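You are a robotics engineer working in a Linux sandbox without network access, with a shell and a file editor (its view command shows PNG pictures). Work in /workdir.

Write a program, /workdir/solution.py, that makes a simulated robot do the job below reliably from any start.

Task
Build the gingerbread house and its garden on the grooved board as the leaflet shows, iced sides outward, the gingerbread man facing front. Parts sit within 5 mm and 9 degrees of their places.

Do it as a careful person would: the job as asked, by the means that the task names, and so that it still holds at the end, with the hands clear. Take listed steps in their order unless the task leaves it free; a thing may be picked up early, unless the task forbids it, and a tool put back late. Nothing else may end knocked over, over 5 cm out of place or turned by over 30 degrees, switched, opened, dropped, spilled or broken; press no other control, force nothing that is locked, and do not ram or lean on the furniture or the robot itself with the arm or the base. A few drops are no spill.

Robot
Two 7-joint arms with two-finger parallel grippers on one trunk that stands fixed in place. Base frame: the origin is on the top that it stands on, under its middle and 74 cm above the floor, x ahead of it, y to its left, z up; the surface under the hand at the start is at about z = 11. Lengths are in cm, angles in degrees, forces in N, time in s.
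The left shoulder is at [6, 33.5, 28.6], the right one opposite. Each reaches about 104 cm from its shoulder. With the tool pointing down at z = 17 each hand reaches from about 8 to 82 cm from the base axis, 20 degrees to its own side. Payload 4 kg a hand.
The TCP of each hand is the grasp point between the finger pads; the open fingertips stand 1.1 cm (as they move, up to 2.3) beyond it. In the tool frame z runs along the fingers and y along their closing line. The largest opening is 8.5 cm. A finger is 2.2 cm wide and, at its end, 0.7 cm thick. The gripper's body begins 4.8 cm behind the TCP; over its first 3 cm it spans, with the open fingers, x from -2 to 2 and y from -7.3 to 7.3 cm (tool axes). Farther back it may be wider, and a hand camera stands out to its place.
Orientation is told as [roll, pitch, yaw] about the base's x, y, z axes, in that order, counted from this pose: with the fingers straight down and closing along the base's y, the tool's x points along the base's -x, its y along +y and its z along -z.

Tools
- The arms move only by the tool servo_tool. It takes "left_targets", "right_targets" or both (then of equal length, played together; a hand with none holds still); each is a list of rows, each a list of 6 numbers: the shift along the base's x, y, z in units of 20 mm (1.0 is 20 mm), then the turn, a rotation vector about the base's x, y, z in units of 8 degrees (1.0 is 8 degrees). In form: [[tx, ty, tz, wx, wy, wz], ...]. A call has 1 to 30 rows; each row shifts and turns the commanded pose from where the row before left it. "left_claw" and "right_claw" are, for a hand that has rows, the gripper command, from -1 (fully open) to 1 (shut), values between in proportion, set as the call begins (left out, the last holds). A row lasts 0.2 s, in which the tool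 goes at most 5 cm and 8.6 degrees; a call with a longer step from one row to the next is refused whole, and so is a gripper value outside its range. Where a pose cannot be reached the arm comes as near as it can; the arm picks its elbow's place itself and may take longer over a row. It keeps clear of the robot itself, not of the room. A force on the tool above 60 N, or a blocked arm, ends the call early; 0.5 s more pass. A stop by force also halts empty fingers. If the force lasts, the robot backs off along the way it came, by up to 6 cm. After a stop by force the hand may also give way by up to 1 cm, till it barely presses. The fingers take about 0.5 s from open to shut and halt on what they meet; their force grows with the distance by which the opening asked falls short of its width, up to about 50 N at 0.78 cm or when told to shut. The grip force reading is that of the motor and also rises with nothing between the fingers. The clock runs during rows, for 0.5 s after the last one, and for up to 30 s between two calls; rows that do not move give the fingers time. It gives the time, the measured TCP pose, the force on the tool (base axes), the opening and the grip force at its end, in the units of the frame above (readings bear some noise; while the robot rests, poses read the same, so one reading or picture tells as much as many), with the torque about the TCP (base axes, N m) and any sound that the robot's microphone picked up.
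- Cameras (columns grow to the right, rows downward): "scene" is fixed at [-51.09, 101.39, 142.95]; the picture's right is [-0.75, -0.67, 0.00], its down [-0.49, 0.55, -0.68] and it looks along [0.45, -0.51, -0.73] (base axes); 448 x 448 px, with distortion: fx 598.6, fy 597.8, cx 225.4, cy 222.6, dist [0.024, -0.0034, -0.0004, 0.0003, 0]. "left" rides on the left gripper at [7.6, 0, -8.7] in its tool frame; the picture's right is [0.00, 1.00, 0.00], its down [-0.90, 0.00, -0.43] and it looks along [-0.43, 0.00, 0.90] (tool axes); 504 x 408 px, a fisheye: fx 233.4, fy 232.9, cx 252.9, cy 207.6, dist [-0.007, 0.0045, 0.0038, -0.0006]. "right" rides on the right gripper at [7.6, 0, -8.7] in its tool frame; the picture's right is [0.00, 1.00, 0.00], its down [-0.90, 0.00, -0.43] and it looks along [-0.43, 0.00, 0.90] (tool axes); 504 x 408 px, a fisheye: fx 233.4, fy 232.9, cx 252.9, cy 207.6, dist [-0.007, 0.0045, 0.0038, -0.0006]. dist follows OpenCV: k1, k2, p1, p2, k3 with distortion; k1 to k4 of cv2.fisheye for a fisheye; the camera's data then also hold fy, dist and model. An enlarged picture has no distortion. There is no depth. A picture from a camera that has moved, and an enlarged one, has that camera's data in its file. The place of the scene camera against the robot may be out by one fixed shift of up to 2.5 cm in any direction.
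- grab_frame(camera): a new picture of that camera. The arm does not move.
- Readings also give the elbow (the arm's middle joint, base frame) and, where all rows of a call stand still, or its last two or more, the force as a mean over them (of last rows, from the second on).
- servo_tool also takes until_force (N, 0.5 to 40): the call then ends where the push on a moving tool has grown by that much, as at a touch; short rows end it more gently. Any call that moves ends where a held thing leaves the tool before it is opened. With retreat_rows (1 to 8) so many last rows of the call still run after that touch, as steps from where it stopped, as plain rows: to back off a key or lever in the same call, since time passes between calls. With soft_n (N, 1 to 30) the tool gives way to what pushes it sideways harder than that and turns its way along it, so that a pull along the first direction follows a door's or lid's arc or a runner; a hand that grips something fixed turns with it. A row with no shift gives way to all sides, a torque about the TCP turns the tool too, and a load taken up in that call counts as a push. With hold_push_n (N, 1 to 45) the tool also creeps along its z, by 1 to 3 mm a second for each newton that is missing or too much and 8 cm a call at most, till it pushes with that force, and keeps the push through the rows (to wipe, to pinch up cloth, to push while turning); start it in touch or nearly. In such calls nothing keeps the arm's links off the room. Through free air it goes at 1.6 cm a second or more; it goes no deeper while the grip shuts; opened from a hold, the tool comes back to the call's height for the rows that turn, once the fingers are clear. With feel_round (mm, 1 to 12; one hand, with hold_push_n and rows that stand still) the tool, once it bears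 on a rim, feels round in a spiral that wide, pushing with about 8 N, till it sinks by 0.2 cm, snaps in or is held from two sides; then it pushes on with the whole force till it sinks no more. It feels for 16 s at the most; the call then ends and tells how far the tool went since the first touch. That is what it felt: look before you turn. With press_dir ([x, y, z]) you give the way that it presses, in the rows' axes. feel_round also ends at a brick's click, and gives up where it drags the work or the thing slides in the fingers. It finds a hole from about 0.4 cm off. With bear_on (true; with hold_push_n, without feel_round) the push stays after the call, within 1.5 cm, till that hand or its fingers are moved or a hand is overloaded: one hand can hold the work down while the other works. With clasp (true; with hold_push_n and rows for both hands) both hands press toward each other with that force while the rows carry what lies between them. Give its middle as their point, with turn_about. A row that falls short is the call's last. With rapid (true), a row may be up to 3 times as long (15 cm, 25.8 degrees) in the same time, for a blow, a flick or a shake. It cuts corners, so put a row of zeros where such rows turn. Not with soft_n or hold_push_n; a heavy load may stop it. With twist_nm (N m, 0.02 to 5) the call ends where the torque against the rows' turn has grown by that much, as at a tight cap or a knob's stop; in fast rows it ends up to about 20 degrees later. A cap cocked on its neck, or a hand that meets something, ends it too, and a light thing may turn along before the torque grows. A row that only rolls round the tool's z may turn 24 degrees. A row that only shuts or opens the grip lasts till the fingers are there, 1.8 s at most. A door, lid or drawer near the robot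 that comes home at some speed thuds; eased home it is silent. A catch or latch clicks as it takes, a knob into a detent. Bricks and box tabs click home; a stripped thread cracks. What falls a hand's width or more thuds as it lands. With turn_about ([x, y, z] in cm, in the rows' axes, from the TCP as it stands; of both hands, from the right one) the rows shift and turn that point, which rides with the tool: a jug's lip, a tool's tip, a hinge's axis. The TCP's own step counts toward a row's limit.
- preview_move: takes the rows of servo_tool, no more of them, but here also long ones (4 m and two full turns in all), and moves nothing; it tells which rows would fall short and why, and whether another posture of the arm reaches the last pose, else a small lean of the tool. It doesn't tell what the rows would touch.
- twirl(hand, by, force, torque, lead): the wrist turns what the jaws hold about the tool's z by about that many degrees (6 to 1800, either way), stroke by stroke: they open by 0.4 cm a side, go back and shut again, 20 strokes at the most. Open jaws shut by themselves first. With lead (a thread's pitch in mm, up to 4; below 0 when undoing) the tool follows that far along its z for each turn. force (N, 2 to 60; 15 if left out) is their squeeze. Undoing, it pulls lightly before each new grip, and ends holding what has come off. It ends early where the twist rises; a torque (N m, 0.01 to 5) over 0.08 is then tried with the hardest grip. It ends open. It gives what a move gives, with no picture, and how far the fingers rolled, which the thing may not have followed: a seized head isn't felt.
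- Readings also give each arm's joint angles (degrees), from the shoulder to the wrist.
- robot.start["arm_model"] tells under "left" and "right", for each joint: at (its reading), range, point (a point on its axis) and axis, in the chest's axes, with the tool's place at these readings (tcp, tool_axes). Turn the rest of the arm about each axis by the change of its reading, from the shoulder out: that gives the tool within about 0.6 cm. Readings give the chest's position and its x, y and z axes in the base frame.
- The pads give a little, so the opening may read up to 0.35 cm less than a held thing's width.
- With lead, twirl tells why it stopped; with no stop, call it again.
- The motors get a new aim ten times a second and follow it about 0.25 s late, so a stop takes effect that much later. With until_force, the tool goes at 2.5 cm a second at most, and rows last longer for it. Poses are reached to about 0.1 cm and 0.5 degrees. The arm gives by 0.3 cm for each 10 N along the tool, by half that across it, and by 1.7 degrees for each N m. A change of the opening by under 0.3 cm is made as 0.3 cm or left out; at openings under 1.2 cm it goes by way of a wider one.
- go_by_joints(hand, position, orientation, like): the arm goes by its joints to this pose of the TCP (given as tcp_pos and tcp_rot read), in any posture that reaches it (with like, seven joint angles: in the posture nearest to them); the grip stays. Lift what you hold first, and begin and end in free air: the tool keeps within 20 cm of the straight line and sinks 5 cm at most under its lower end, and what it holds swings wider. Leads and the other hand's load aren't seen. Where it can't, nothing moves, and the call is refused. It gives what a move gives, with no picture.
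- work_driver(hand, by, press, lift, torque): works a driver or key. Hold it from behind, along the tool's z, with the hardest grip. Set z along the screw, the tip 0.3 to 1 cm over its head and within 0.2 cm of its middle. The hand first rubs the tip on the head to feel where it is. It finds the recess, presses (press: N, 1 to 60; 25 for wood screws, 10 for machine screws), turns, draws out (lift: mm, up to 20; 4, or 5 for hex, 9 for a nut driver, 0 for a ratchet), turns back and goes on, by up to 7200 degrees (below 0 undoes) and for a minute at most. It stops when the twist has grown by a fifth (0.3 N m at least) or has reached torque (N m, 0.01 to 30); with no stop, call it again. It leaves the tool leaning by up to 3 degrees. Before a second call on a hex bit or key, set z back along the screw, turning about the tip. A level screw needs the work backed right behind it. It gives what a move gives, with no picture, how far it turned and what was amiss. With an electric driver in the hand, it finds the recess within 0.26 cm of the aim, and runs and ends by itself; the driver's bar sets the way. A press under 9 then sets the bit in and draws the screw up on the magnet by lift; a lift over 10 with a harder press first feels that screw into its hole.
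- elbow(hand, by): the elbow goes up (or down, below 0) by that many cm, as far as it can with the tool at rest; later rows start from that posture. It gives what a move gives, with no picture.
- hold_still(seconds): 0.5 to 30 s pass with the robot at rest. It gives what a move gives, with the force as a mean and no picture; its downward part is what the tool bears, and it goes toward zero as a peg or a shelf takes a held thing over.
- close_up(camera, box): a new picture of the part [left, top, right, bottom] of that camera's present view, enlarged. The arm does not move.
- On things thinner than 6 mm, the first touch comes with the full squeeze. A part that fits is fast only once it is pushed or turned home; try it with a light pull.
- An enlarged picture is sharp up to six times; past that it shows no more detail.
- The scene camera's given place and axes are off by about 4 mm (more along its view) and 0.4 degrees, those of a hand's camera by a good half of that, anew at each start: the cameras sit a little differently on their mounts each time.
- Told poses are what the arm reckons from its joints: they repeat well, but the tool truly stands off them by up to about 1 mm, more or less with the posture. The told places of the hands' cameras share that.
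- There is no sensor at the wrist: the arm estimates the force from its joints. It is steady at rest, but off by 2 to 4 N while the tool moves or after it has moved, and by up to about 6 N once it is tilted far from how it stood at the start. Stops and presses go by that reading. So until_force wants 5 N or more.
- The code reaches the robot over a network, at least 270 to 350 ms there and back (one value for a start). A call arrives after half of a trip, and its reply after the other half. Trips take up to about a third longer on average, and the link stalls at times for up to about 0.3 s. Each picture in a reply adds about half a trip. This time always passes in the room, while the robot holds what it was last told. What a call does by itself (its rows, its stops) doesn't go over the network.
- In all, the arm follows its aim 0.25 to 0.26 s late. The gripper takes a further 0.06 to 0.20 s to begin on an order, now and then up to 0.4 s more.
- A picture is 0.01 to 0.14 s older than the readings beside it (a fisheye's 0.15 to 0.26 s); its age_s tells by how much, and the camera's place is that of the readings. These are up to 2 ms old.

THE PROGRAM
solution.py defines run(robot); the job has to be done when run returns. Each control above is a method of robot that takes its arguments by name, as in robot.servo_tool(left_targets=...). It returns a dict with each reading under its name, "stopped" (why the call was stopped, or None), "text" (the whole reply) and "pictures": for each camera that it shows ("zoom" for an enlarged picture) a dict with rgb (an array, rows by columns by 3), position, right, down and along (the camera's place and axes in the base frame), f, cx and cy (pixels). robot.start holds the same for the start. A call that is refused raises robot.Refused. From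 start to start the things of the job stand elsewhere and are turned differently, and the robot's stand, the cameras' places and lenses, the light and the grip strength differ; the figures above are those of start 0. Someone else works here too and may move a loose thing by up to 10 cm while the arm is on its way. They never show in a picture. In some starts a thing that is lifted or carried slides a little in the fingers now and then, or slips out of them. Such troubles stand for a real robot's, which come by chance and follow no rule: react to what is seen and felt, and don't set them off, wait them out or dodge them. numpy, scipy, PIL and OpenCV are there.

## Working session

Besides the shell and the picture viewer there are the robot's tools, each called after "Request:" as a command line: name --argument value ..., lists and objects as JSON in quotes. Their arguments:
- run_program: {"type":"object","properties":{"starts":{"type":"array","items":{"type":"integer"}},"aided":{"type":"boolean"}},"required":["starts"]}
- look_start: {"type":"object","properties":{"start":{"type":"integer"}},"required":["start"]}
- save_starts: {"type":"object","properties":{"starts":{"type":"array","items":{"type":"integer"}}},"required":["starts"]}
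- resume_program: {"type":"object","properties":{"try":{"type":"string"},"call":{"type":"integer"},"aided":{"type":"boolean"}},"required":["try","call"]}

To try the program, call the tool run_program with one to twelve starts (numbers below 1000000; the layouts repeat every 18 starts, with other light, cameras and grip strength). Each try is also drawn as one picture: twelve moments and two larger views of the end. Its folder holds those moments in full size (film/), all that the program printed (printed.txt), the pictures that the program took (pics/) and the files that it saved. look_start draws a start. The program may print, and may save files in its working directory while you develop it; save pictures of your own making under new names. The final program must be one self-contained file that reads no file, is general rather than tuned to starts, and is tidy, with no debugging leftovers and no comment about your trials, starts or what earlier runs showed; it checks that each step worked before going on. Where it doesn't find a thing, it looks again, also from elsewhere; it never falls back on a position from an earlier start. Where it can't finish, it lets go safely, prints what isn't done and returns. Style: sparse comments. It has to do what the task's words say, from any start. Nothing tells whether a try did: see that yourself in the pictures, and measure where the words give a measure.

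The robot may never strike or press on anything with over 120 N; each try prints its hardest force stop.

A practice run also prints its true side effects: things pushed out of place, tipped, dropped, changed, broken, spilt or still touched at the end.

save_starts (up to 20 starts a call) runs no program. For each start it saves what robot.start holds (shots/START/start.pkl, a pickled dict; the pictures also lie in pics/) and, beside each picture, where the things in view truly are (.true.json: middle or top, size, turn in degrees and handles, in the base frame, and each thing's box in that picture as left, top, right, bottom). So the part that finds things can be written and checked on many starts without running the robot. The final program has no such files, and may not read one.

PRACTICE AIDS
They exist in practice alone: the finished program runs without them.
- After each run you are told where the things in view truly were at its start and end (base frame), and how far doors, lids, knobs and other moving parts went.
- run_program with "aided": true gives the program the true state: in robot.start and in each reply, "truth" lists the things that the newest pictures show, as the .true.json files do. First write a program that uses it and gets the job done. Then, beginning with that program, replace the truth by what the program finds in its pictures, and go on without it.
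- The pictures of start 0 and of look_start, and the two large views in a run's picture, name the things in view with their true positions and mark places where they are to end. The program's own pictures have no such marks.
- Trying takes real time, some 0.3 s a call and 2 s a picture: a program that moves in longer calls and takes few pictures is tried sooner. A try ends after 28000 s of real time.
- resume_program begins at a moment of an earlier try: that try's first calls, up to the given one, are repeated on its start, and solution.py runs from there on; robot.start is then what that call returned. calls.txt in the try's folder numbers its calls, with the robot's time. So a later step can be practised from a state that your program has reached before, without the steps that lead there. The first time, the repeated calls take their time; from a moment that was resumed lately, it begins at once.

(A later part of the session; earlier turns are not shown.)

Request:
run_program --starts '[11]' --aided true

```text
start 11: the program ran to its end; ended at 9 s after 15 calls; force stops 0; side effects: none; picture: runs/003_start11/film.png
truly, at the start (base frame, cm): grooved board middle [37.4, 6.7, 0.9], turned -97.0 degrees; doorway gable middle [43.5, 33.5, 6.7], turned -90.0 degrees; plain gable middle [43.5, -21.5, 6.7], turned -90.0 degrees; biscuit door middle [38.5, 26.7, 3.1], turned -90.0 degrees; gingerbread man middle [38.5, -15.3, 3.9], turned -90.0 degrees; window wall middle [38.5, 36.7, 4.1], turned -90.0 degrees; lower tree half middle [33.5, 28.9, 4.3], turned -90.0 degrees; upper tree half middle [33.5, 38.1, 4.4], turned -90.0 degrees; biscuit fence middle [28.5, 37.5, 2.5], turned -90.0 degrees; candy post middle [50.4, 37.4, 3.2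], turned 50.0 degrees; window wall middle [38.5, -24.7, 4.1], turned -90.0 degrees; lower tree half middle [33.5, -16.9, 4.3], turned -90.0 degrees; upper tree half middle [33.5, -26.1, 4.4], turned -90.0 degrees; biscuit fence middle [28.5, -25.5, 2.5], turned -90.0 degrees; candy post middle [43.1, -34.5, 3.2], turned 72.0 degrees; roof panel middle [21.0, 53.2, 1.3], turned 104.0 degrees
truly, at the end (base frame, cm): grooved board middle [37.4, 6.7, 0.9], turned -97.0 degrees; doorway gable middle [43.5, 33.5, 6.7], turned -90.0 degrees; plain gable middle [43.5, -21.5, 6.7], turned -90.0 degrees; biscuit door middle [38.5, 26.7, 3.1], turned -90.0 degrees; gingerbread man middle [38.5, -15.3, 3.9], turned -90.0 degrees; window wall middle [38.5, 36.7, 4.1], turned -90.0 degrees; lower tree half middle [33.5, 28.9, 4.3], turned -90.0 degrees; upper tree half middle [33.5, 38.1, 4.4], turned -90.0 degrees; biscuit fence middle [28.5, 37.5, 2.5], turned -90.0 degrees; candy post middle [50.4, 37.4, 3.2], turned 50.0 degrees; window wall middle [38.5, -24.7, 4.1], turned -90.0 degrees; lower tree half middle [33.5, -16.9, 4.3], turned -90.0 degrees; upper tree half middle [33.5, -26.1, 4.4], turned -90.0 degrees; biscuit fence middle [28.5, -25.5, 2.5], turned -90.0 degrees; candy post middle [43.1, -34.5, 3.2], turned 72.0 degrees; roof panel middle [21.0, 53.2, 1.3], turned 104.0 degrees
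, 'f': 635.5, 'cx': 506.3, 'cy': 25.3, 'age_s': 0.193, 'rgb': (504, 504, 3)}
2.49 times; it has an f, cx and cy of its own {'position': array([-16.39, -45.74,  96.72]), 'right': array([ 0.6648, -0.7471,  0.    ]), 'down': array([-0.6256, -0.5567, -0.5465]), 'along': array([ 0.4083,  0.3633, -0.8375]), 'f': 1170.8, 'cx': 63.3, 'cy': 503.9, 'age_s': 0.108, 'rgb': (448, 448, 3)}
4.98 times; it has an f, cx and cy of its own {'position': array([-16.39, -45.74,  96.72]), 'right': array([ 0.6648, -0.7471,  0.    ]), 'down': array([-0.6256, -0.5567, -0.5465]), 'along': array([ 0.4083,  0.3633, -0.8375]), 'f': 2338.5, 'cx': 126.5, 'cy': 957.8, 'age_s': 0.102, 'rgb': (448, 448, 3)}
4.99 times; it has an f, cx and cy of its own {'position': array([-16.39, -45.74,  96.72]), 'right': array([ 0.6648, -0.7471,  0.    ]), 'down': array([-0.6256, -0.5567, -0.5465]), 'along': array([ 0.4083,  0.3633, -0.8375]), 'f': 2340.6, 'cx': -271.1, 'cy': 809.1, 'age_s': 0.096, 'rgb': (448, 448, 3)}
4.98 times; it has an f, cx and cy of its own {'position': array([-16.39, -45.74,  96.72]), 'right': array([ 0.6648, -0.7471,  0.    ]), 'down': array([-0.6256, -0.5567, -0.5465]), 'along': array([ 0.4083,  0.3633, -0.8375]), 'f': 2336.4, 'cx': 126.4, 'cy': 659.8, 'age_s': 0.1, 'rgb': (448, 448, 3)}
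4.98 times; it has an f, cx and cy of its own {'position': array([-16.39, -45.74,  96.72]), 'right': array([ 0.6648, -0.7471,  0.    ]), 'down': array([-0.6256, -0.5567, -0.5465]), 'along': array([ 0.4083,  0.3633, -0.8375]), 'f': 2336.4, 'cx': -221.1, 'cy': 560.3, 'age_s': 0.114, 'rgb': (448, 448, 3)}
2.80 times; it has an f, cx and cy of its own {'position': array([-16.39, -45.74,  96.72]), 'right': array([ 0.6648, -0.7471,  0.    ]), 'down': array([-0.6256, -0.5567, -0.5465]), 'along': array([ 0.4083,  0.3633, -0.8375]), 'f': 1313.5, 'cx': 266.9, 'cy': 287.1, 'age_s': 0.118, 'rgb': (448, 448, 3)}
4.08 times; it has an f, cx and cy of its own {'position': array([-16.39, -45.74,  96.72]), 'right': array([ 0.6648, -0.7471,  0.    ]), 'down': array([-0.6256, -0.5567, -0.5465]), 'along': array([ 0.4083,  0.3633, -0.8375]), 'f': 1913.2, 'cx': 591.7, 'cy': 580.5, 'age_s': 0.122, 'rgb': (448, 448, 3)}
3.20 times; it has an f, cx and cy of its own {'position': array([-16.39, -45.74,  96.72]), 'right': array([ 0.6648, -0.7471,  0.    ]), 'down': array([-0.6256, -0.5567, -0.5465]), 'along': array([ 0.4083,  0.3633, -0.8375]), 'f': 1500.9, 'cx': -14.1, 'cy': 104.2, 'age_s': 0.069, 'rgb': (448, 448, 3)}
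```

```bash
cd /workdir; ls -R runs/003_start11; cat runs/003_start11/calls.txt; head -c 9000 runs/003_start11/printed.txt | tail -c 6000
cat > dev/mont.py <<'E'
import sys, cv2, numpy as np
out=sys.argv[1]; cols=int(sys.argv[2]); fs=sys.argv[3:]
ims=[cv2.imread(f) for f in fs]
H=max(i.shape[0] for i in ims); W=max(i.shape[1] for i in ims)
rows=(len(ims)+cols-1)//cols
m=np.zeros((rows*H,cols*W,3),np.uint8)
for k,(i,f) in enumerate(zip(ims,fs)):
    r,c=divmod(k,cols); m[r*H:r*H+i.shape[0],c*W:c*W+i.shape[1]]=i
    cv2.putText(m,f.split('/')[-1][:-4],(c*W+3,r*H+14),0,0.45,(0,255,255),1)
cv2.imwrite(out,m)
E
python3 dev/mont.py dev/a.png 3 $(ls runs/003_start11/pics/*.png | tail -15 | head -7); python3 dev/mont.py dev/b.png 3 $(ls runs/003_start11/pics/*.png | tail -8)
```

```text
runs/003_start11:
calls.txt
film
film.png
pics
printed.txt
solution.py

runs/003_start11/film:
00_0s.png
01_0s.png
02_0s.png
03_5s.png
04_5s.png
05_5s.png
06_5s.png
07_5s.png
08_5s.png
09_9s.png
10_9s.png
11_9s.png

runs/003_start11/pics:
000_left.json
000_left.png
000_right.json
000_right.png
000_scene.json
000_scene.png
002_left.json
002_left.png
003_zoom.json
003_zoom.png
004_zoom.json
004_zoom.png
005_zoom.json
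005_zoom.png
006_zoom.json
006_zoom.png
007_zoom.json
007_zoom.png
008_zoom.json
008_zoom.png
010_zoom.json
010_zoom.png
011_zoom.json
011_zoom.png
012_zoom.json
012_zoom.png
013_zoom.json
013_zoom.png
014_zoom.json
014_zoom.png
015_zoom.json
015_zoom.png
016_zoom.json
016_zoom.png
1 1.9 s servo_tool
2 2.2 s grab_frame
3 2.7 s close_up
4 3.2 s close_up
5 3.6 s close_up
6 4.1 s close_up
7 4.6 s close_up
8 5.1 s close_up
9 5.5 s close_up
10 6.0 s close_up
11 6.5 s close_up
12 6.9 s close_up
13 7.4 s close_up
14 7.9 s close_up
15 8.3 s close_up
{'name': 'window wall', 'centre': [38.5, -24.7, 4.1], 'size': [10.5, 0.7, 7.4], 'yaw': -90.0, 'tilt': 0, 'foot_top_z': [0.4, 7.8]}, {'name': 'lower tree half', 'centre': [33.5, -16.9, 4.3], 'size': [6.2, 0.7, 7.8], 'yaw': -90.0, 'tilt': 0, 'foot_top_z': [0.4, 8.2]}, {'name': 'upper tree half', 'centre': [33.5, -26.1, 4.4], 'size': [6.2, 0.7, 8.0], 'yaw': -90.0, 'tilt': 0, 'foot_top_z': [0.4, 8.4]}, {'name': 'biscuit fence', 'centre': [28.5, -25.5, 2.5], 'size': [7.2, 0.7, 4.2], 'yaw': -90.0, 'tilt': 0, 'foot_top_z': [0.4, 4.6]}, {'name': 'candy post', 'centre': [43.1, -34.5, 3.2], 'size': [1.7, 1.7, 6.3], 'yaw': 72.0, 'tilt': 0, 'foot_top_z': [0.0, 6.3]}, {'name': 'roof panel', 'centre': [21.0, 53.2, 1.3], 'size': [8.7, 15.0, 2.6], 'yaw': 104.0, 'tilt': 0, 'foot_top_z': [0.0, 2.6]}]
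time_s: 1.9
left_tcp_pos: [29.92, 9.97, 31.99]
left_tcp_rot: [0.1, -35.4, 0.0]
left_wrist_force: [0.3, 2.5, 3.5]
left_moment: [-0.43, 0.28, -0.13]
left_opening: 8.51
left_gripper_force: 0.0
left_joint angles: [0.9, -13.2, -59.4, 119.8, 24.9, 51.7, 105.5]
left_elbow: [-4.1, 34.01, 69.41]
right_tcp_pos: [46.6, -28.0, 34.03]
right_tcp_rot: [0.0, 0.0, 0.0]
right_wrist_force: [-0.3, 0.1, -0.5]
right_moment: [-0.01, -0.08, 0.01]
right_opening: 8.51
right_gripper_force: 0.0
right_joint angles: [-39.5, 31.4, -78.3, 83.3, 30.7, 89.7, 142.9]
right_elbow: [21.79, -47.39, 64.78]
left joints allow a turn about the tool's z of: [80.0, -200.0]
chest position: [-0.0, -0.01, 28.56]
chest axes: [[1.0, 0.0, 0.0], [0.0, 1.0, 0.0], [0.0, 0.0, 1.0]]
dict_keys(['stopped', 'text', 'time_s', 'left_tcp_pos', 'left_tcp_rot', 'left_wrist_force', 'left_moment', 'left_opening', 'left_gripper_force', 'left_joint angles', 'left_elbow', 'right_tcp_pos', 'right_tcp_rot', 'right_wrist_force', 'right_moment', 'right_opening', 'right_gripper_force', 'right_joint angles', 'right_elbow', "left joints allow a turn about the tool's z of", 'chest position', 'chest axes', 'truth', 'pictures']) dict_keys([])
taken dict_keys(['stopped', 'text', 'taken', 'truth', 'pictures'])
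1.17 times; it has an f, cx and cy of its own {'position': array([18.7 , 10.02, 34.73]), 'right': array([-1.3e-03,  1.0e+00,  7.0e-04]), 'down': array([4.914e-01, 1.000e-04, 8.709e-01]), 'along': array([ 0.8709,  0.0015, -0.4914]), 'f': 274.1, 'cx': 258.8, 'cy': 246.0, 'age_s': 0.2, 'rgb': (504, 504, 3)}
2.88 times; it has an f, cx and cy of its own {'position': array([18.71, 10.04, 34.73]), 'right': array([-0.0016,  1.    ,  0.0011]), 'down': array([ 4.920e-01, -3.000e-04,  8.706e-01]), 'along': array([ 0.8706,  0.0019, -0.492 ]), 'f': 673.0, 'cx': 2.8, 'cy': 392.2, 'age_s': 0.204, 'rgb': (504, 504, 3)}
2.87 times; it has an f, cx and cy of its own {'position': array([18.71, 10.04, 34.72]), 'right': array([-0.0016,  1.    ,  0.0011]), 'down': array([ 4.920e-01, -3.000e-04,  8.706e-01]), 'along': array([ 0.8706,  0.0019, -0.492 ]), 'f': 669.0, 'cx': 506.4, 'cy': 392.0, 'age_s': 0.198, 'rgb': (504, 504, 3)}
2.74 times; it has an f, cx and cy of its own {'position': array([18.71, 10.04, 34.73]), 'right': array([-0.0016,  1.    ,  0.0011]), 'down': array([ 4.918e-01, -3.000e-04,  8.707e-01]), 'along': array([ 0.8707,  0.0019, -0.4918]), 'f': 639.9, 'cx': 2.7, 'cy': 24.6, 'age_s': 0.212, 'rgb': (504, 504, 3)}
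2.72 times; it has an f, cx and cy of its own {'position': array([18.71, 10.04, 34.73]), 'right': array([-0.0016,  1.    ,  0.0011]), 'down': array([ 4.918e-01, -2.000e-04,  8.707e-01]), 'along': array([ 0.8707,  0.0019, -0.4918]), 'f': 635.5, 'cx': 506.3, 'cy': 25.3, 'age_s': 0.193, 'rgb': (504, 504, 3)}
2.49 times; it has an f, cx and cy of its own {'position': array([-16.39, -45.74,  96.72]), 'right': array([ 0.6648, -0.7471,  0.    ]), 'down': array([-0.6256, -0.5567, -0.5465]), 'along': array([ 0.4083,  0.3633, -0.8375]), 'f': 1170.8, 'cx': 63.3, 'cy': 503.9, 'age_s': 0.108, 'rgb': (448, 448, 3)}
4.98 times; it has an f, cx and cy of its own {'position': array([-16.39, -45.74,  96.72]), 'right': array([ 0.6648, -0.7471,  0.    ]), 'down': array([-0.6256, -0.5567, -0.5465]), 'along': array([ 0.4083,  0.3633, -0.8375]), 'f': 2338.5, 'cx': 126.5, 'cy': 957.8, 'age_s': 0.102, 'rgb': (448, 448, 3)}
4.99 times; it has an f, cx and cy of its own {'position': array([-16.39, -45.74,  96.72]), 'right': array([ 0.6648, -0.7471,  0.    ]), 'down': array([-0.6256, -0.5567, -0.5465]), 'along': array([ 0.4083,  0.3633, -0.8375]), 'f': 2340.6, 'cx': -271.1, 'cy': 809.1, 'age_s': 0.096, 'rgb': (448, 448, 3)}
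4.98 times; it has an f, cx and cy of its own {'position': array([-16.39, -45.74,  96.72]), 'right': array([ 0.6648, -0.7471,  0.    ]), 'down': array([-0.6256, -0.5567, -0.5465]), 'along': array([ 0.4083,  0.3633, -0.8375]), 'f': 2336.4, 'cx': 126.4, 'cy': 659.8, 'age_s': 0.1, 'rgb': (448, 448, 3)}
4.98 times; it has an f, cx and cy of its own {'position': array([-16.39, -45.74,  96.72]), 'right': array([ 0.6648, -0.7471,  0.    ]), 'down': array([-0.6256, -0.5567, -0.5465]), 'along': array([ 0.4083,  0.3633, -0.8375]), 'f': 2336.4, 'cx': -221.1, 'cy': 560.3, 'age_s': 0.114, 'rgb': (448, 448, 3)}
2.80 times; it has an f, cx and cy of its own {'position': array([-16.39, -45.74,  96.72]), 'right': array([ 0.6648, -0.7471,  0.    ]), 'down': array([-0.6256, -0.5567, -0.5465]), 'along': array([ 0.4083,  0.3633, -0.8375]), 'f': 1313.5, 'cx': 266.9, 'cy': 287.1, 'age_s': 0.118, 'rgb': (448, 448, 3)}
4.08 times; it has an f, cx and cy of its own {'position': array([-16.39, -45.74,  96.72]), 'right': array([ 0.6648, -0.7471,  0.    ]), 'down': array([-0.6256, -0.5567, -0.5465]), 'along': array([ 0.4083,  0.3633, -0.8375]), 'f': 1913.2, 'cx': 591.7, 'cy': 580.5, 'age_s': 0.122, 'rgb': (448, 448, 3)}
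3.20 times; it has an f, cx and cy of its own {'position': array([-16.39, -45.74,  96.72]), 'right': array([ 0.6648, -0.7471,  0.    ]), 'down': array([-0.6256, -0.5567, -0.5465]), 'along': array([ 0.4083,  0.3633, -0.8375]), 'f': 1500.9, 'cx': -14.1, 'cy': 104.2, 'age_s': 0.069, 'rgb': (448, 448, 3)}
```

View /workdir/dev/a.png

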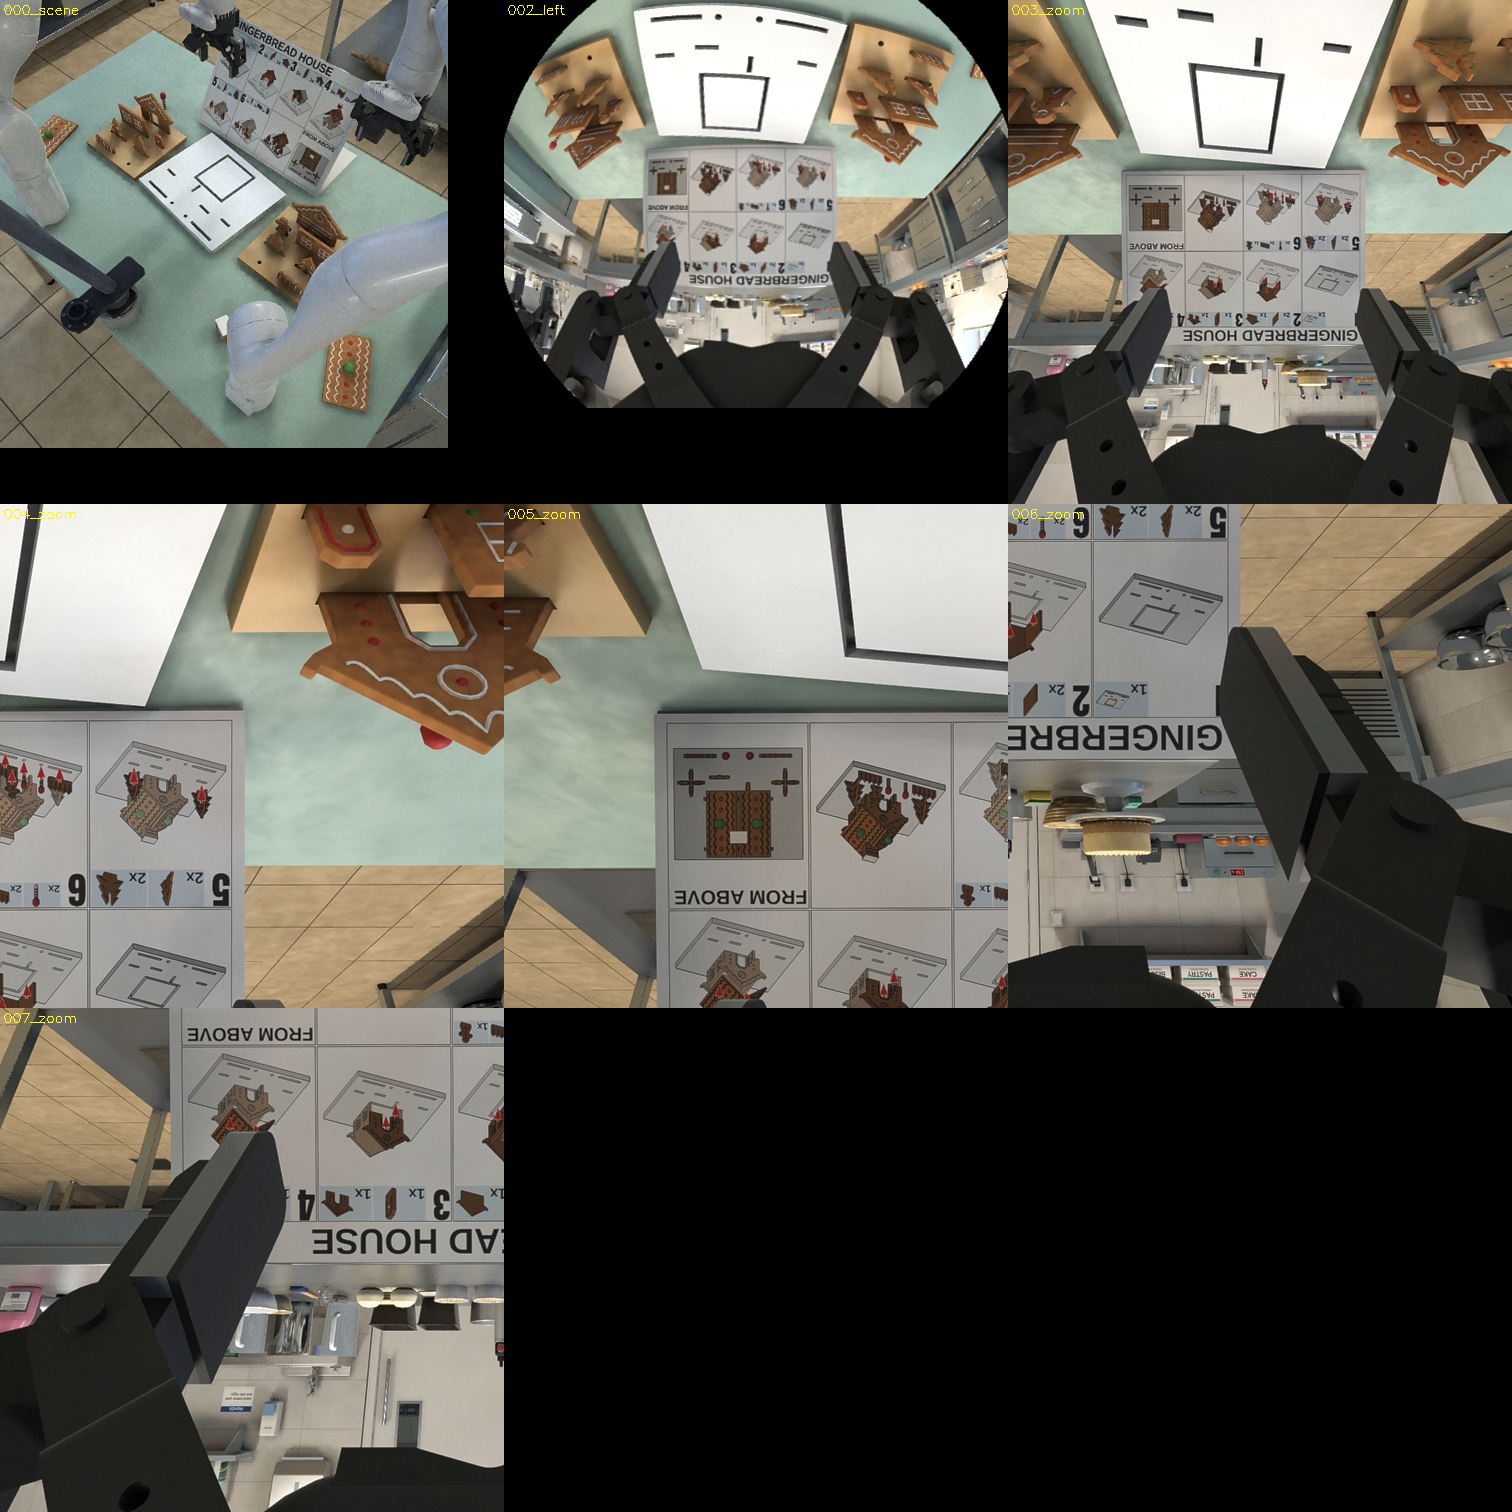

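View /workdir/dev/b.png

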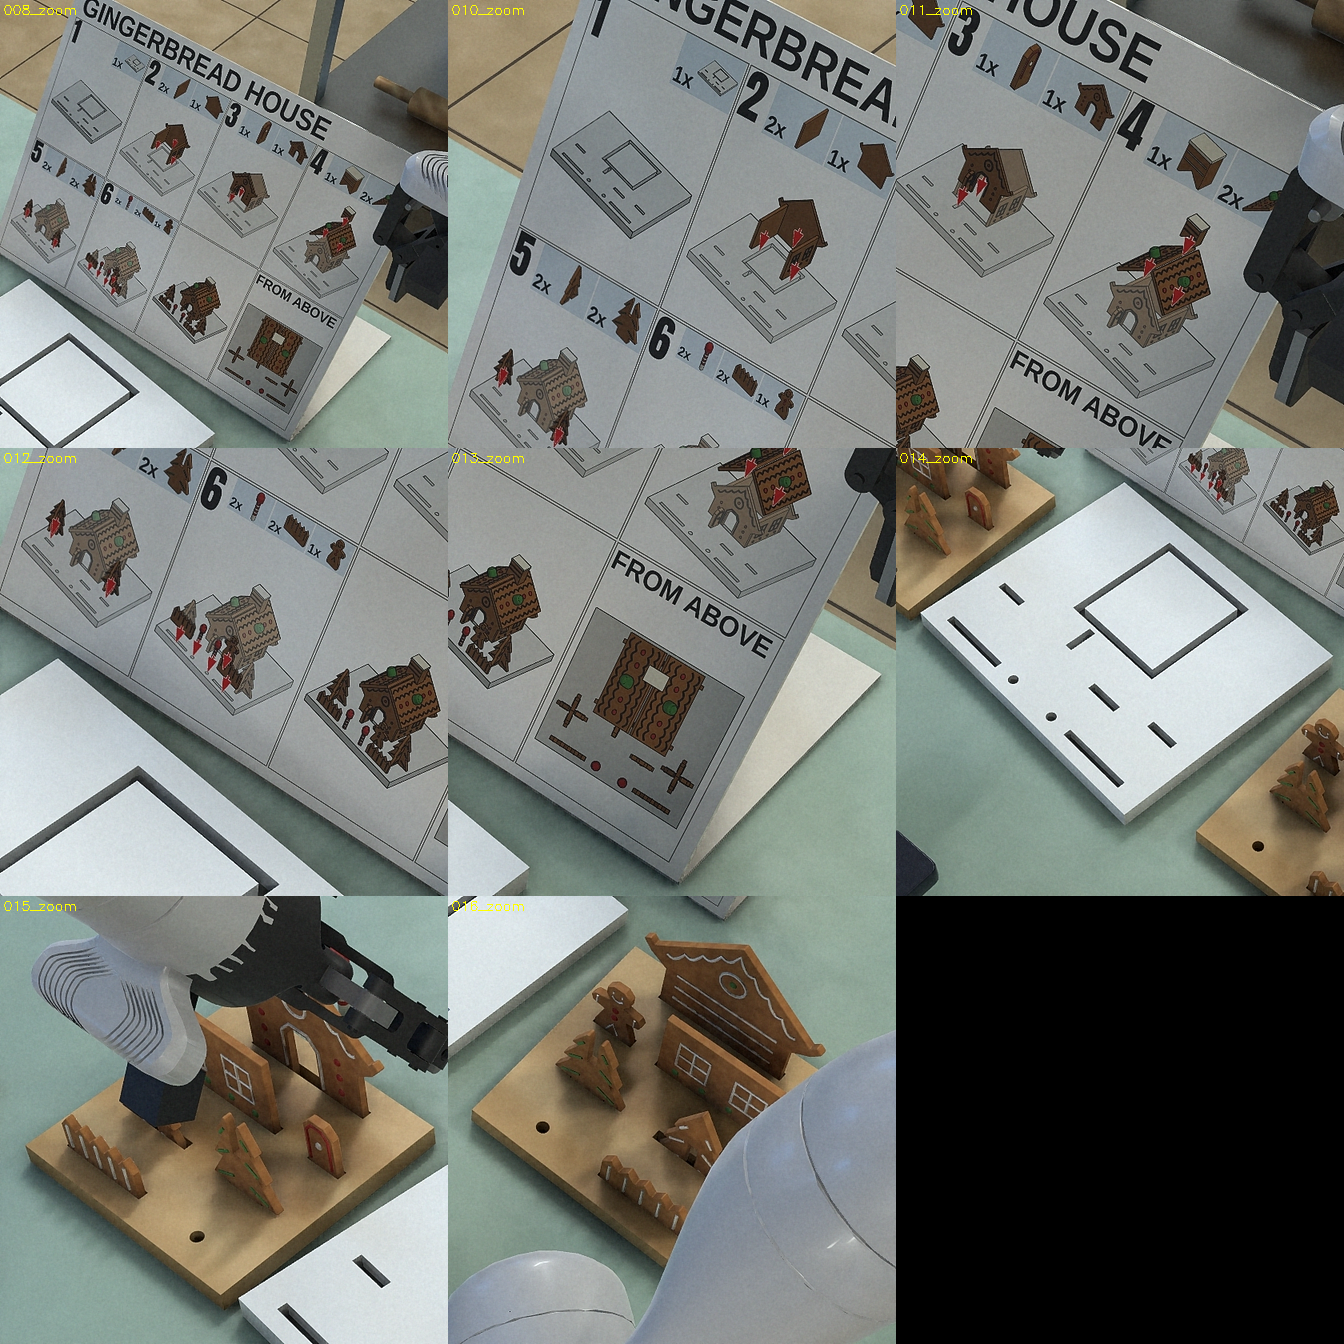

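View /workdir/runs/003_start11/film.png

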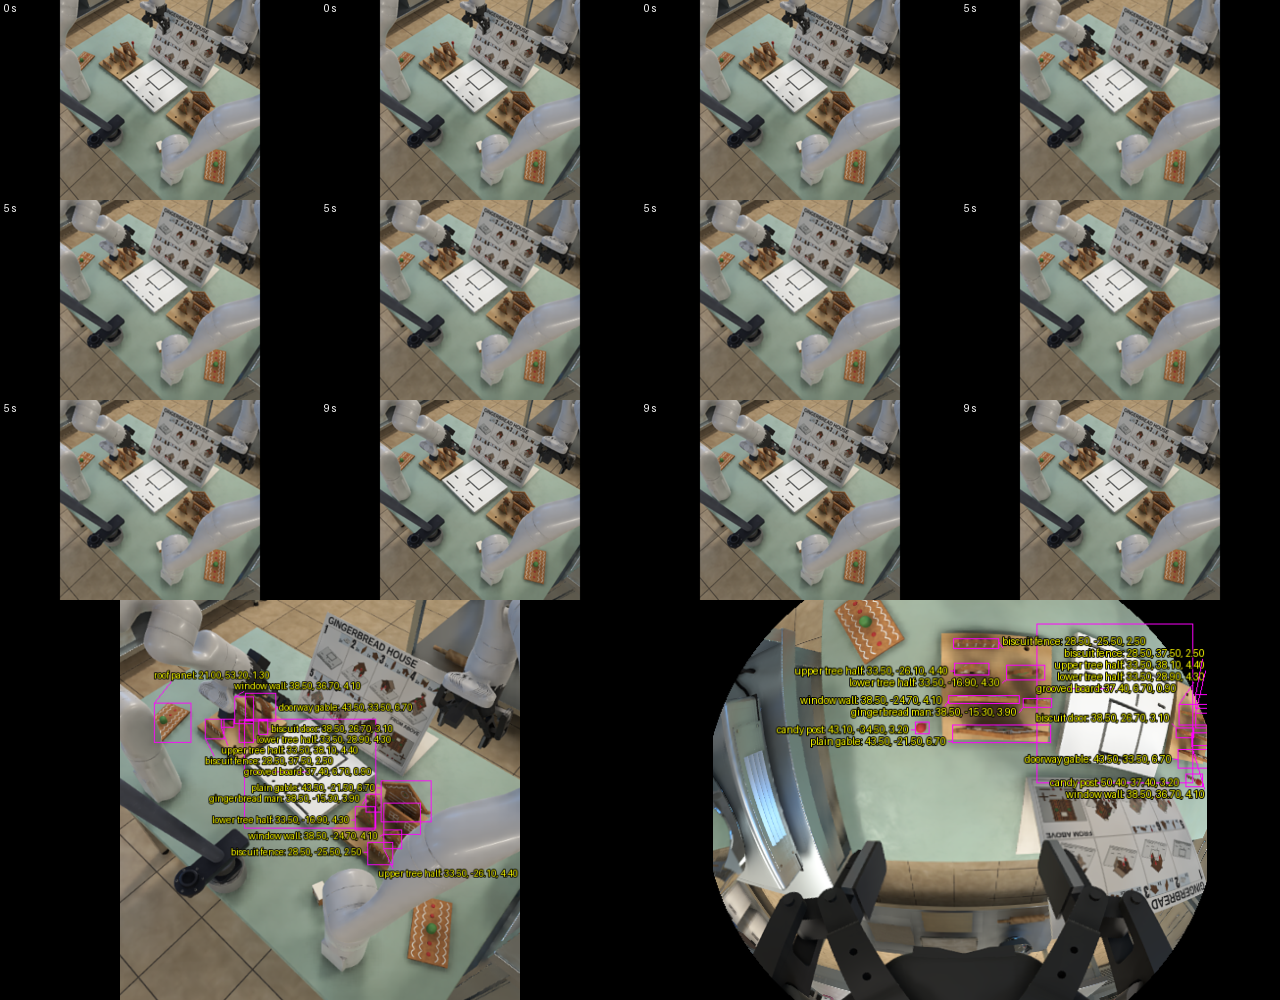

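View /workdir/dev/m_left0.png

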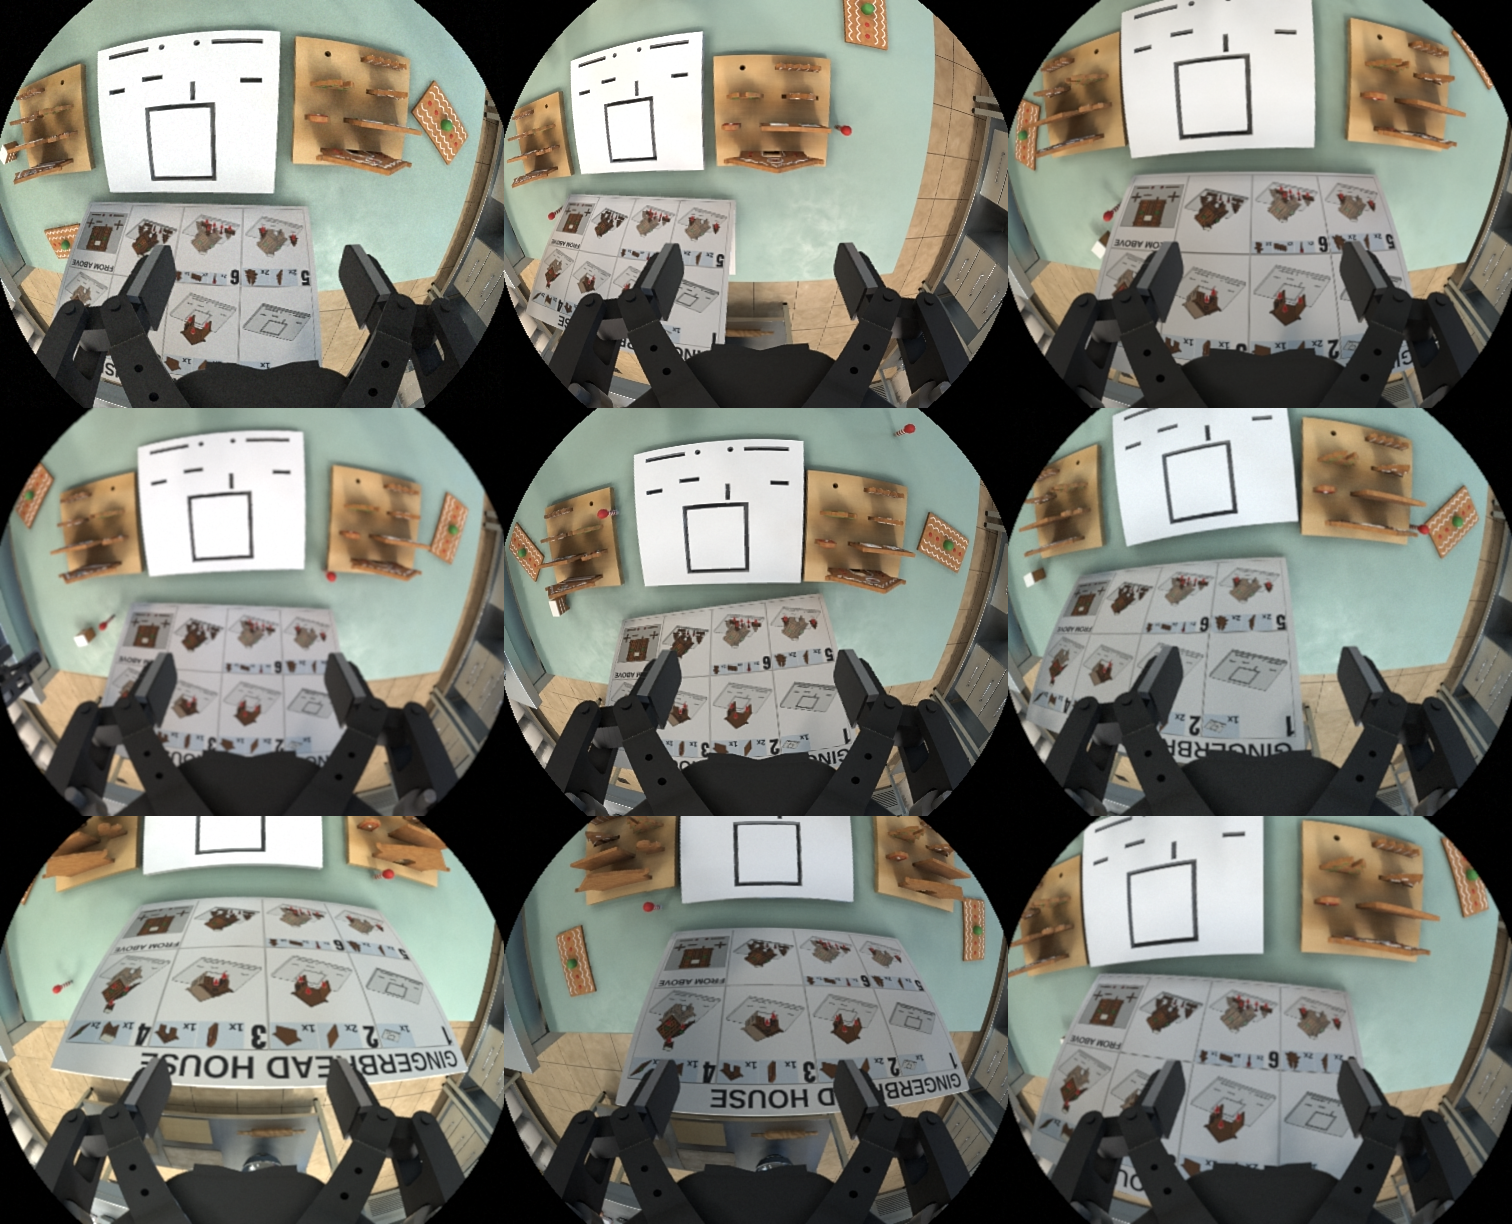

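```bash
cd /workdir; cat > dev/base.py <<'E'
import numpy as np, time, cv2, pickle
from scipy.spatial.transform import Rotation as Rot
R0=np.diag([-1.,1,-1])
CAMP=np.array([7.6,0,-8.7])
def rpyR(rpy): return Rot.from_euler('xyz',rpy,degrees=True).as_matrix()@R0
def project(pic,P):
    P=np.atleast_2d(np.asarray(P,float))-pic['position']
    x,y,z=P@pic['right'],P@pic['down'],P@pic['along']
    m=pic.get('model'); fy=pic.get('fy',pic['f'])
    if m=='fisheye':
        r=np.hypot(x,y)+1e-12; th=np.arctan2(r,z); k=pic['dist']
        d=th*(1+k[0]*th**2+k[1]*th**4+k[2]*th**6+k[3]*th**8)
        a,b=x/r*d,y/r*d
    else:
        a,b=x/z,y/z
        if m=='radial':
            k=pic['dist']; r2=a*a+b*b; g=1+k[0]*r2+k[1]*r2*r2+k[4]*r2**3
            a,b=a*g+2*k[2]*a*b+k[3]*(r2+2*a*a),b*g+k[2]*(r2+2*b*b)+2*k[3]*a*b
    return np.stack([pic['f']*a+pic['cx'],fy*b+pic['cy']],-1)
class Rig:
    def __init__(s,robot):
        s.r=robot; s.s=robot.start; s.n=0; s.log=[]
        s.cmd={h:(np.array(s.s[h+'_tcp_pos']),rpyR(s.s[h+'_tcp_rot'])) for h in('left','right')}
        s.cam={h:dict(robot.start['pictures'][h]) for h in ('left','right','scene')} if 'scene' in robot.start.get('pictures',{}) else {}
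    def pose(s,h): return np.array(s.s[h+'_tcp_pos']),rpyR(s.s[h+'_tcp_rot'])
    def move(s,h,p,R=None,step=4,claw=None,fresh=False,**kw):
        p0,Ra=s.pose(h) if fresh else s.cmd[h]
        if R is None: R=Ra
        R=np.asarray(R,float)
        if R.shape==(3,): R=rpyR(R)
        d=np.array(p,float)-p0; w=np.degrees(Rot.from_matrix(R@Ra.T).as_rotvec())
        n=int(max(np.linalg.norm(d)/step,np.linalg.norm(w)/(2*step)))+1
        rows=[[float(v) for v in list(d/2/n)+list(w/8/n)]]*n
        if claw is not None: kw[h+'_claw']=claw
        while rows:
            s.s=s.r.servo_tool(**{h+'_targets':rows[:30]},**kw); rows=rows[30:]
            if s.s['stopped']: break
        s.cmd[h]=(np.array(p,float),R)
        q,Q=s.pose(h)
        print(f"t={s.s['time_s']} {h} -> {np.round(p,2)} err {np.round(q-p,2)} rot {np.round(np.degrees(Rot.from_matrix(Q@R.T).as_rotvec()),1)} F {s.s[h+'_wrist_force']} M {s.s[h+'_moment']} open {s.s[h+'_opening']} g {s.s[h+'_gripper_force']} J {s.s[h+'_joint angles']} stop {s.s['stopped']}")
        if s.s['stopped']: print(s.s['text']); s.cmd[h]=(q,Q)
        return s.s
    def claw(s,h,opening,n=3):
        c=float(np.clip(1-2*opening/8.5,-1,1))
        s.s=s.r.servo_tool(**{h+'_targets':[[0]*6]*n,h+'_claw':c})
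        print(f"t={s.s['time_s']} {h} claw {opening} -> {s.s[h+'_opening']} g {s.s[h+'_gripper_force']} pos {s.s[h+'_tcp_pos']} F {s.s[h+'_wrist_force']}")
    def camto(s,h,c,rpy):
        R=rpyR(rpy); return s.move(h,np.array(c)-R@CAMP,R)
    def keep(s,tag,pic,r):
        s.log.append(dict(tag=tag,pic=pic,truth=r.get('truth'),state={k:v for k,v in s.s.items() if k not in('pictures','text','truth','arm_model')}))
        return pic
    def grab(s,h,tag=''):
        r=s.r.grab_frame(camera=h); s.cam[h]=r['pictures'][h]; return s.keep(tag,s.cam[h],r)
    def zoom(s,h,P,half,tag=''):
        u,v=project(s.cam[h],P)[0]
        H,W=s.cam[h]['rgb'].shape[:2]
        u=np.clip(u,half,W-half); v=np.clip(v,half,H-half)
        r=s.r.close_up(camera=h,box=[int(u-half),int(v-half),int(u+half),int(v+half)])
        return s.keep(tag,r['pictures']['zoom'],r)
    def save(s): pickle.dump(s.log,open('log.pkl','wb'))
E
cat > dev/x1.py <<'E'
def run(robot):
    g=Rig(robot)
    try:
        h='left'
        g.camto(h,[33,6,36],(0,-15,0)); g.grab(h,'leaf')
        for v in (190,250):
            for u in (140,200,260,320,370):
                r=robot.close_up(camera=h,box=[u-42,v-42,u+42,v+42]); g.keep('leaf',r['pictures']['zoom'],r)
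        g.camto(h,[37.4,6.7,36],(0,25.5,0)); g.grab(h,'board')
        g.zoom(h,[37.4,6.7,1.8],125,'board')
        for dx in(-6,6):
            for dy in (-7,7): g.zoom(h,[37.4+dx,6.7+dy,1.8],62,'board')
        g.camto(h,[30,0,30],(0,10,0)); g.grab(h,'board2')
        g.zoom(h,[37.4,6.7,1.8],150,'board2')
        g.camto(h,[22,33,30],(0,-10,0)); g.grab(h,'rack')
        for P in ([43.5,33.5,6.7],[38.5,26.7,3.1],[38.5,36.7,4.1],[33.5,28.9,4.3],[33.5,38.1,4.4],[28.5,37.5,2.5]):
            g.zoom(h,P,70 if P[0]>43 else 45,'rack')
        g.camto(h,[36,33,30],(0,25.5,0)); g.grab(h,'racktop'); g.zoom(h,[36,33,2],125,'racktop')
        g.camto(h,[21,53.2,26],(0,25.5,0)); g.grab(h,'roof'); g.zoom(h,[21,53.2,1],90,'roof')
        h='right'
        g.camto(h,[22,-21,30],(0,-10,0)); g.grab(h,'rack')
        for P in ([43.5,-21.5,6.7],[38.5,-15.3,3.9],[38.5,-24.7,4.1],[33.5,-16.9,4.3],[33.5,-26.1,4.4],[28.5,-25.5,2.5]):
            g.zoom(h,P,70 if P[0]>43 else 45,'rack')
        g.camto(h,[36,-21,30],(0,25.5,0)); g.grab(h,'racktop'); g.zoom(h,[36,-21,2],125,'racktop')
        g.camto(h,[20,-21,30],(0,25.5,0)); g.grab(h,'near'); g.zoom(h,[12,-21,2],60,'near')
        for e in g.log: print(e['tag'],[(t['name'],t['centre'],t['size'],t['yaw']) for t in e['truth'] or [] if t['name'] not in ('window wall','lower tree half','upper tree half','biscuit fence','grooved board','doorway gable','plain gable','biscuit door','gingerbread man')])
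    finally: g.save()
E
cat dev/base.py dev/x1.py > solution.py
```

```text
(no output)
```

Request:
run_program --starts '[11]' --aided true

```text
start 11: the program ran to its end; ended at 44 s after 50 calls; force stops 0; side effects: none; picture: runs/004_start11/film.png
truly, at the start (base frame, cm): grooved board middle [37.4, 6.7, 0.9], turned -97.0 degrees; doorway gable middle [43.5, 33.5, 6.7], turned -90.0 degrees; plain gable middle [43.5, -21.5, 6.7], turned -90.0 degrees; biscuit door middle [38.5, 26.7, 3.1], turned -90.0 degrees; gingerbread man middle [38.5, -15.3, 3.9], turned -90.0 degrees; window wall middle [38.5, 36.7, 4.1], turned -90.0 degrees; lower tree half middle [33.5, 28.9, 4.3], turned -90.0 degrees; upper tree half middle [33.5, 38.1, 4.4], turned -90.0 degrees; biscuit fence middle [28.5, 37.5, 2.5], turned -90.0 degrees; candy post middle [50.4, 37.4, 3.2], turned 50.0 degrees; window wall middle [38.5, -24.7, 4.1], turned -90.0 degrees; lower tree half middle [33.5, -16.9, 4.3], turned -90.0 degrees; upper tree half middle [33.5, -26.1, 4.4], turned -90.0 degrees; biscuit fence middle [28.5, -25.5, 2.5], turned -90.0 degrees; candy post middle [43.1, -34.5, 3.2], turned 72.0 degrees; roof panel middle [21.0, 53.2, 1.3], turned 104.0 degrees
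truly, at the end (base frame, cm): grooved board middle [37.4, 6.7, 0.9], turned -97.0 degrees; doorway gable middle [43.5, 33.5, 6.7], turned -90.0 degrees; plain gable middle [43.5, -21.5, 6.7], turned -90.0 degrees; biscuit door middle [38.5, 26.7, 3.1], turned -90.0 degrees; gingerbread man middle [38.5, -15.3, 3.9], turned -90.0 degrees; window wall middle [38.5, 36.7, 4.1], turned -90.0 degrees; lower tree half middle [33.5, 28.9, 4.3], turned -90.0 degrees; upper tree half middle [33.5, 38.1, 4.4], turned -90.0 degrees; biscuit fence middle [28.5, 37.5, 2.5], turned -90.0 degrees; candy post middle [50.4, 37.4, 3.2], turned 50.0 degrees; window wall middle [38.5, -24.7, 4.1], turned -90.0 degrees; lower tree half middle [33.5, -16.9, 4.3], turned -90.0 degrees; upper tree half middle [33.5, -26.1, 4.4], turned -90.0 degrees; biscuit fence middle [28.5, -25.5, 2.5], turned -90.0 degrees; roof panel middle [21.0, 53.2, 1.3], turned 104.0 degrees; roof panel middle [21.8, -45.3, 1.3], turned 118.0 degrees
y post', [43.1, -34.5, 3.2], [1.7, 1.7, 6.3], 72.0), ('roof panel', [21.0, 53.2, 1.3], [8.7, 15.0, 2.6], 104.0)]
roof [('candy post', [50.4, 37.4, 3.2], [1.7, 1.7, 6.3], 50.0), ('candy post', [43.1, -34.5, 3.2], [1.7, 1.7, 6.3], 72.0), ('roof panel', [21.0, 53.2, 1.3], [8.7, 15.0, 2.6], 104.0)]
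roof [('candy post', [50.4, 37.4, 3.2], [1.7, 1.7, 6.3], 50.0), ('candy post', [43.1, -34.5, 3.2], [1.7, 1.7, 6.3], 72.0), ('roof panel', [21.0, 53.2, 1.3], [8.7, 15.0, 2.6], 104.0)]
rack [('candy post', [50.4, 37.4, 3.2], [1.7, 1.7, 6.3], 50.0), ('candy post', [43.1, -34.5, 3.2], [1.7, 1.7, 6.3], 72.0), ('roof panel', [21.0, 53.2, 1.3], [8.7, 15.0, 2.6], 104.0)]
rack [('candy post', [50.4, 37.4, 3.2], [1.7, 1.7, 6.3], 50.0), ('candy post', [43.1, -34.5, 3.2], [1.7, 1.7, 6.3], 72.0), ('roof panel', [21.0, 53.2, 1.3], [8.7, 15.0, 2.6], 104.0)]
rack [('candy post', [50.4, 37.4, 3.2], [1.7, 1.7, 6.3], 50.0), ('candy post', [43.1, -34.5, 3.2], [1.7, 1.7, 6.3], 72.0), ('roof panel', [21.0, 53.2, 1.3], [8.7, 15.0, 2.6], 104.0)]
rack [('candy post', [50.4, 37.4, 3.2], [1.7, 1.7, 6.3], 50.0), ('candy post', [43.1, -34.5, 3.2], [1.7, 1.7, 6.3], 72.0), ('roof panel', [21.0, 53.2, 1.3], [8.7, 15.0, 2.6], 104.0)]
rack [('candy post', [50.4, 37.4, 3.2], [1.7, 1.7, 6.3], 50.0), ('candy post', [43.1, -34.5, 3.2], [1.7, 1.7, 6.3], 72.0), ('roof panel', [21.0, 53.2, 1.3], [8.7, 15.0, 2.6], 104.0)]
rack [('candy post', [50.4, 37.4, 3.2], [1.7, 1.7, 6.3], 50.0), ('candy post', [43.1, -34.5, 3.2], [1.7, 1.7, 6.3], 72.0), ('roof panel', [21.0, 53.2, 1.3], [8.7, 15.0, 2.6], 104.0)]
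rack [('candy post', [50.4, 37.4, 3.2], [1.7, 1.7, 6.3], 50.0), ('candy post', [43.1, -34.5, 3.2], [1.7, 1.7, 6.3], 72.0), ('roof panel', [21.0, 53.2, 1.3], [8.7, 15.0, 2.6], 104.0)]
racktop [('candy post', [50.4, 37.4, 3.2], [1.7, 1.7, 6.3], 50.0), ('candy post', [43.1, -34.5, 3.2], [1.7, 1.7, 6.3], 72.0), ('roof panel', [21.0, 53.2, 1.3], [8.7, 15.0, 2.6], 104.0)]
racktop [('candy post', [50.4, 37.4, 3.2], [1.7, 1.7, 6.3], 50.0), ('candy post', [43.1, -34.5, 3.2], [1.7, 1.7, 6.3], 72.0), ('roof panel', [21.0, 53.2, 1.3], [8.7, 15.0, 2.6], 104.0)]
near [('candy post', [50.4, 37.4, 3.2], [1.7, 1.7, 6.3], 50.0), ('candy post', [43.1, -34.5, 3.2], [1.7, 1.7, 6.3], 72.0), ('roof panel', [21.0, 53.2, 1.3], [8.7, 15.0, 2.6], 104.0)]
near [('candy post', [50.4, 37.4, 3.2], [1.7, 1.7, 6.3], 50.0), ('roof panel', [21.0, 53.2, 1.3], [8.7, 15.0, 2.6], 104.0), ('roof panel', [21.8, -45.3, 1.3], [8.7, 15.0, 2.6], 118.0)]
```

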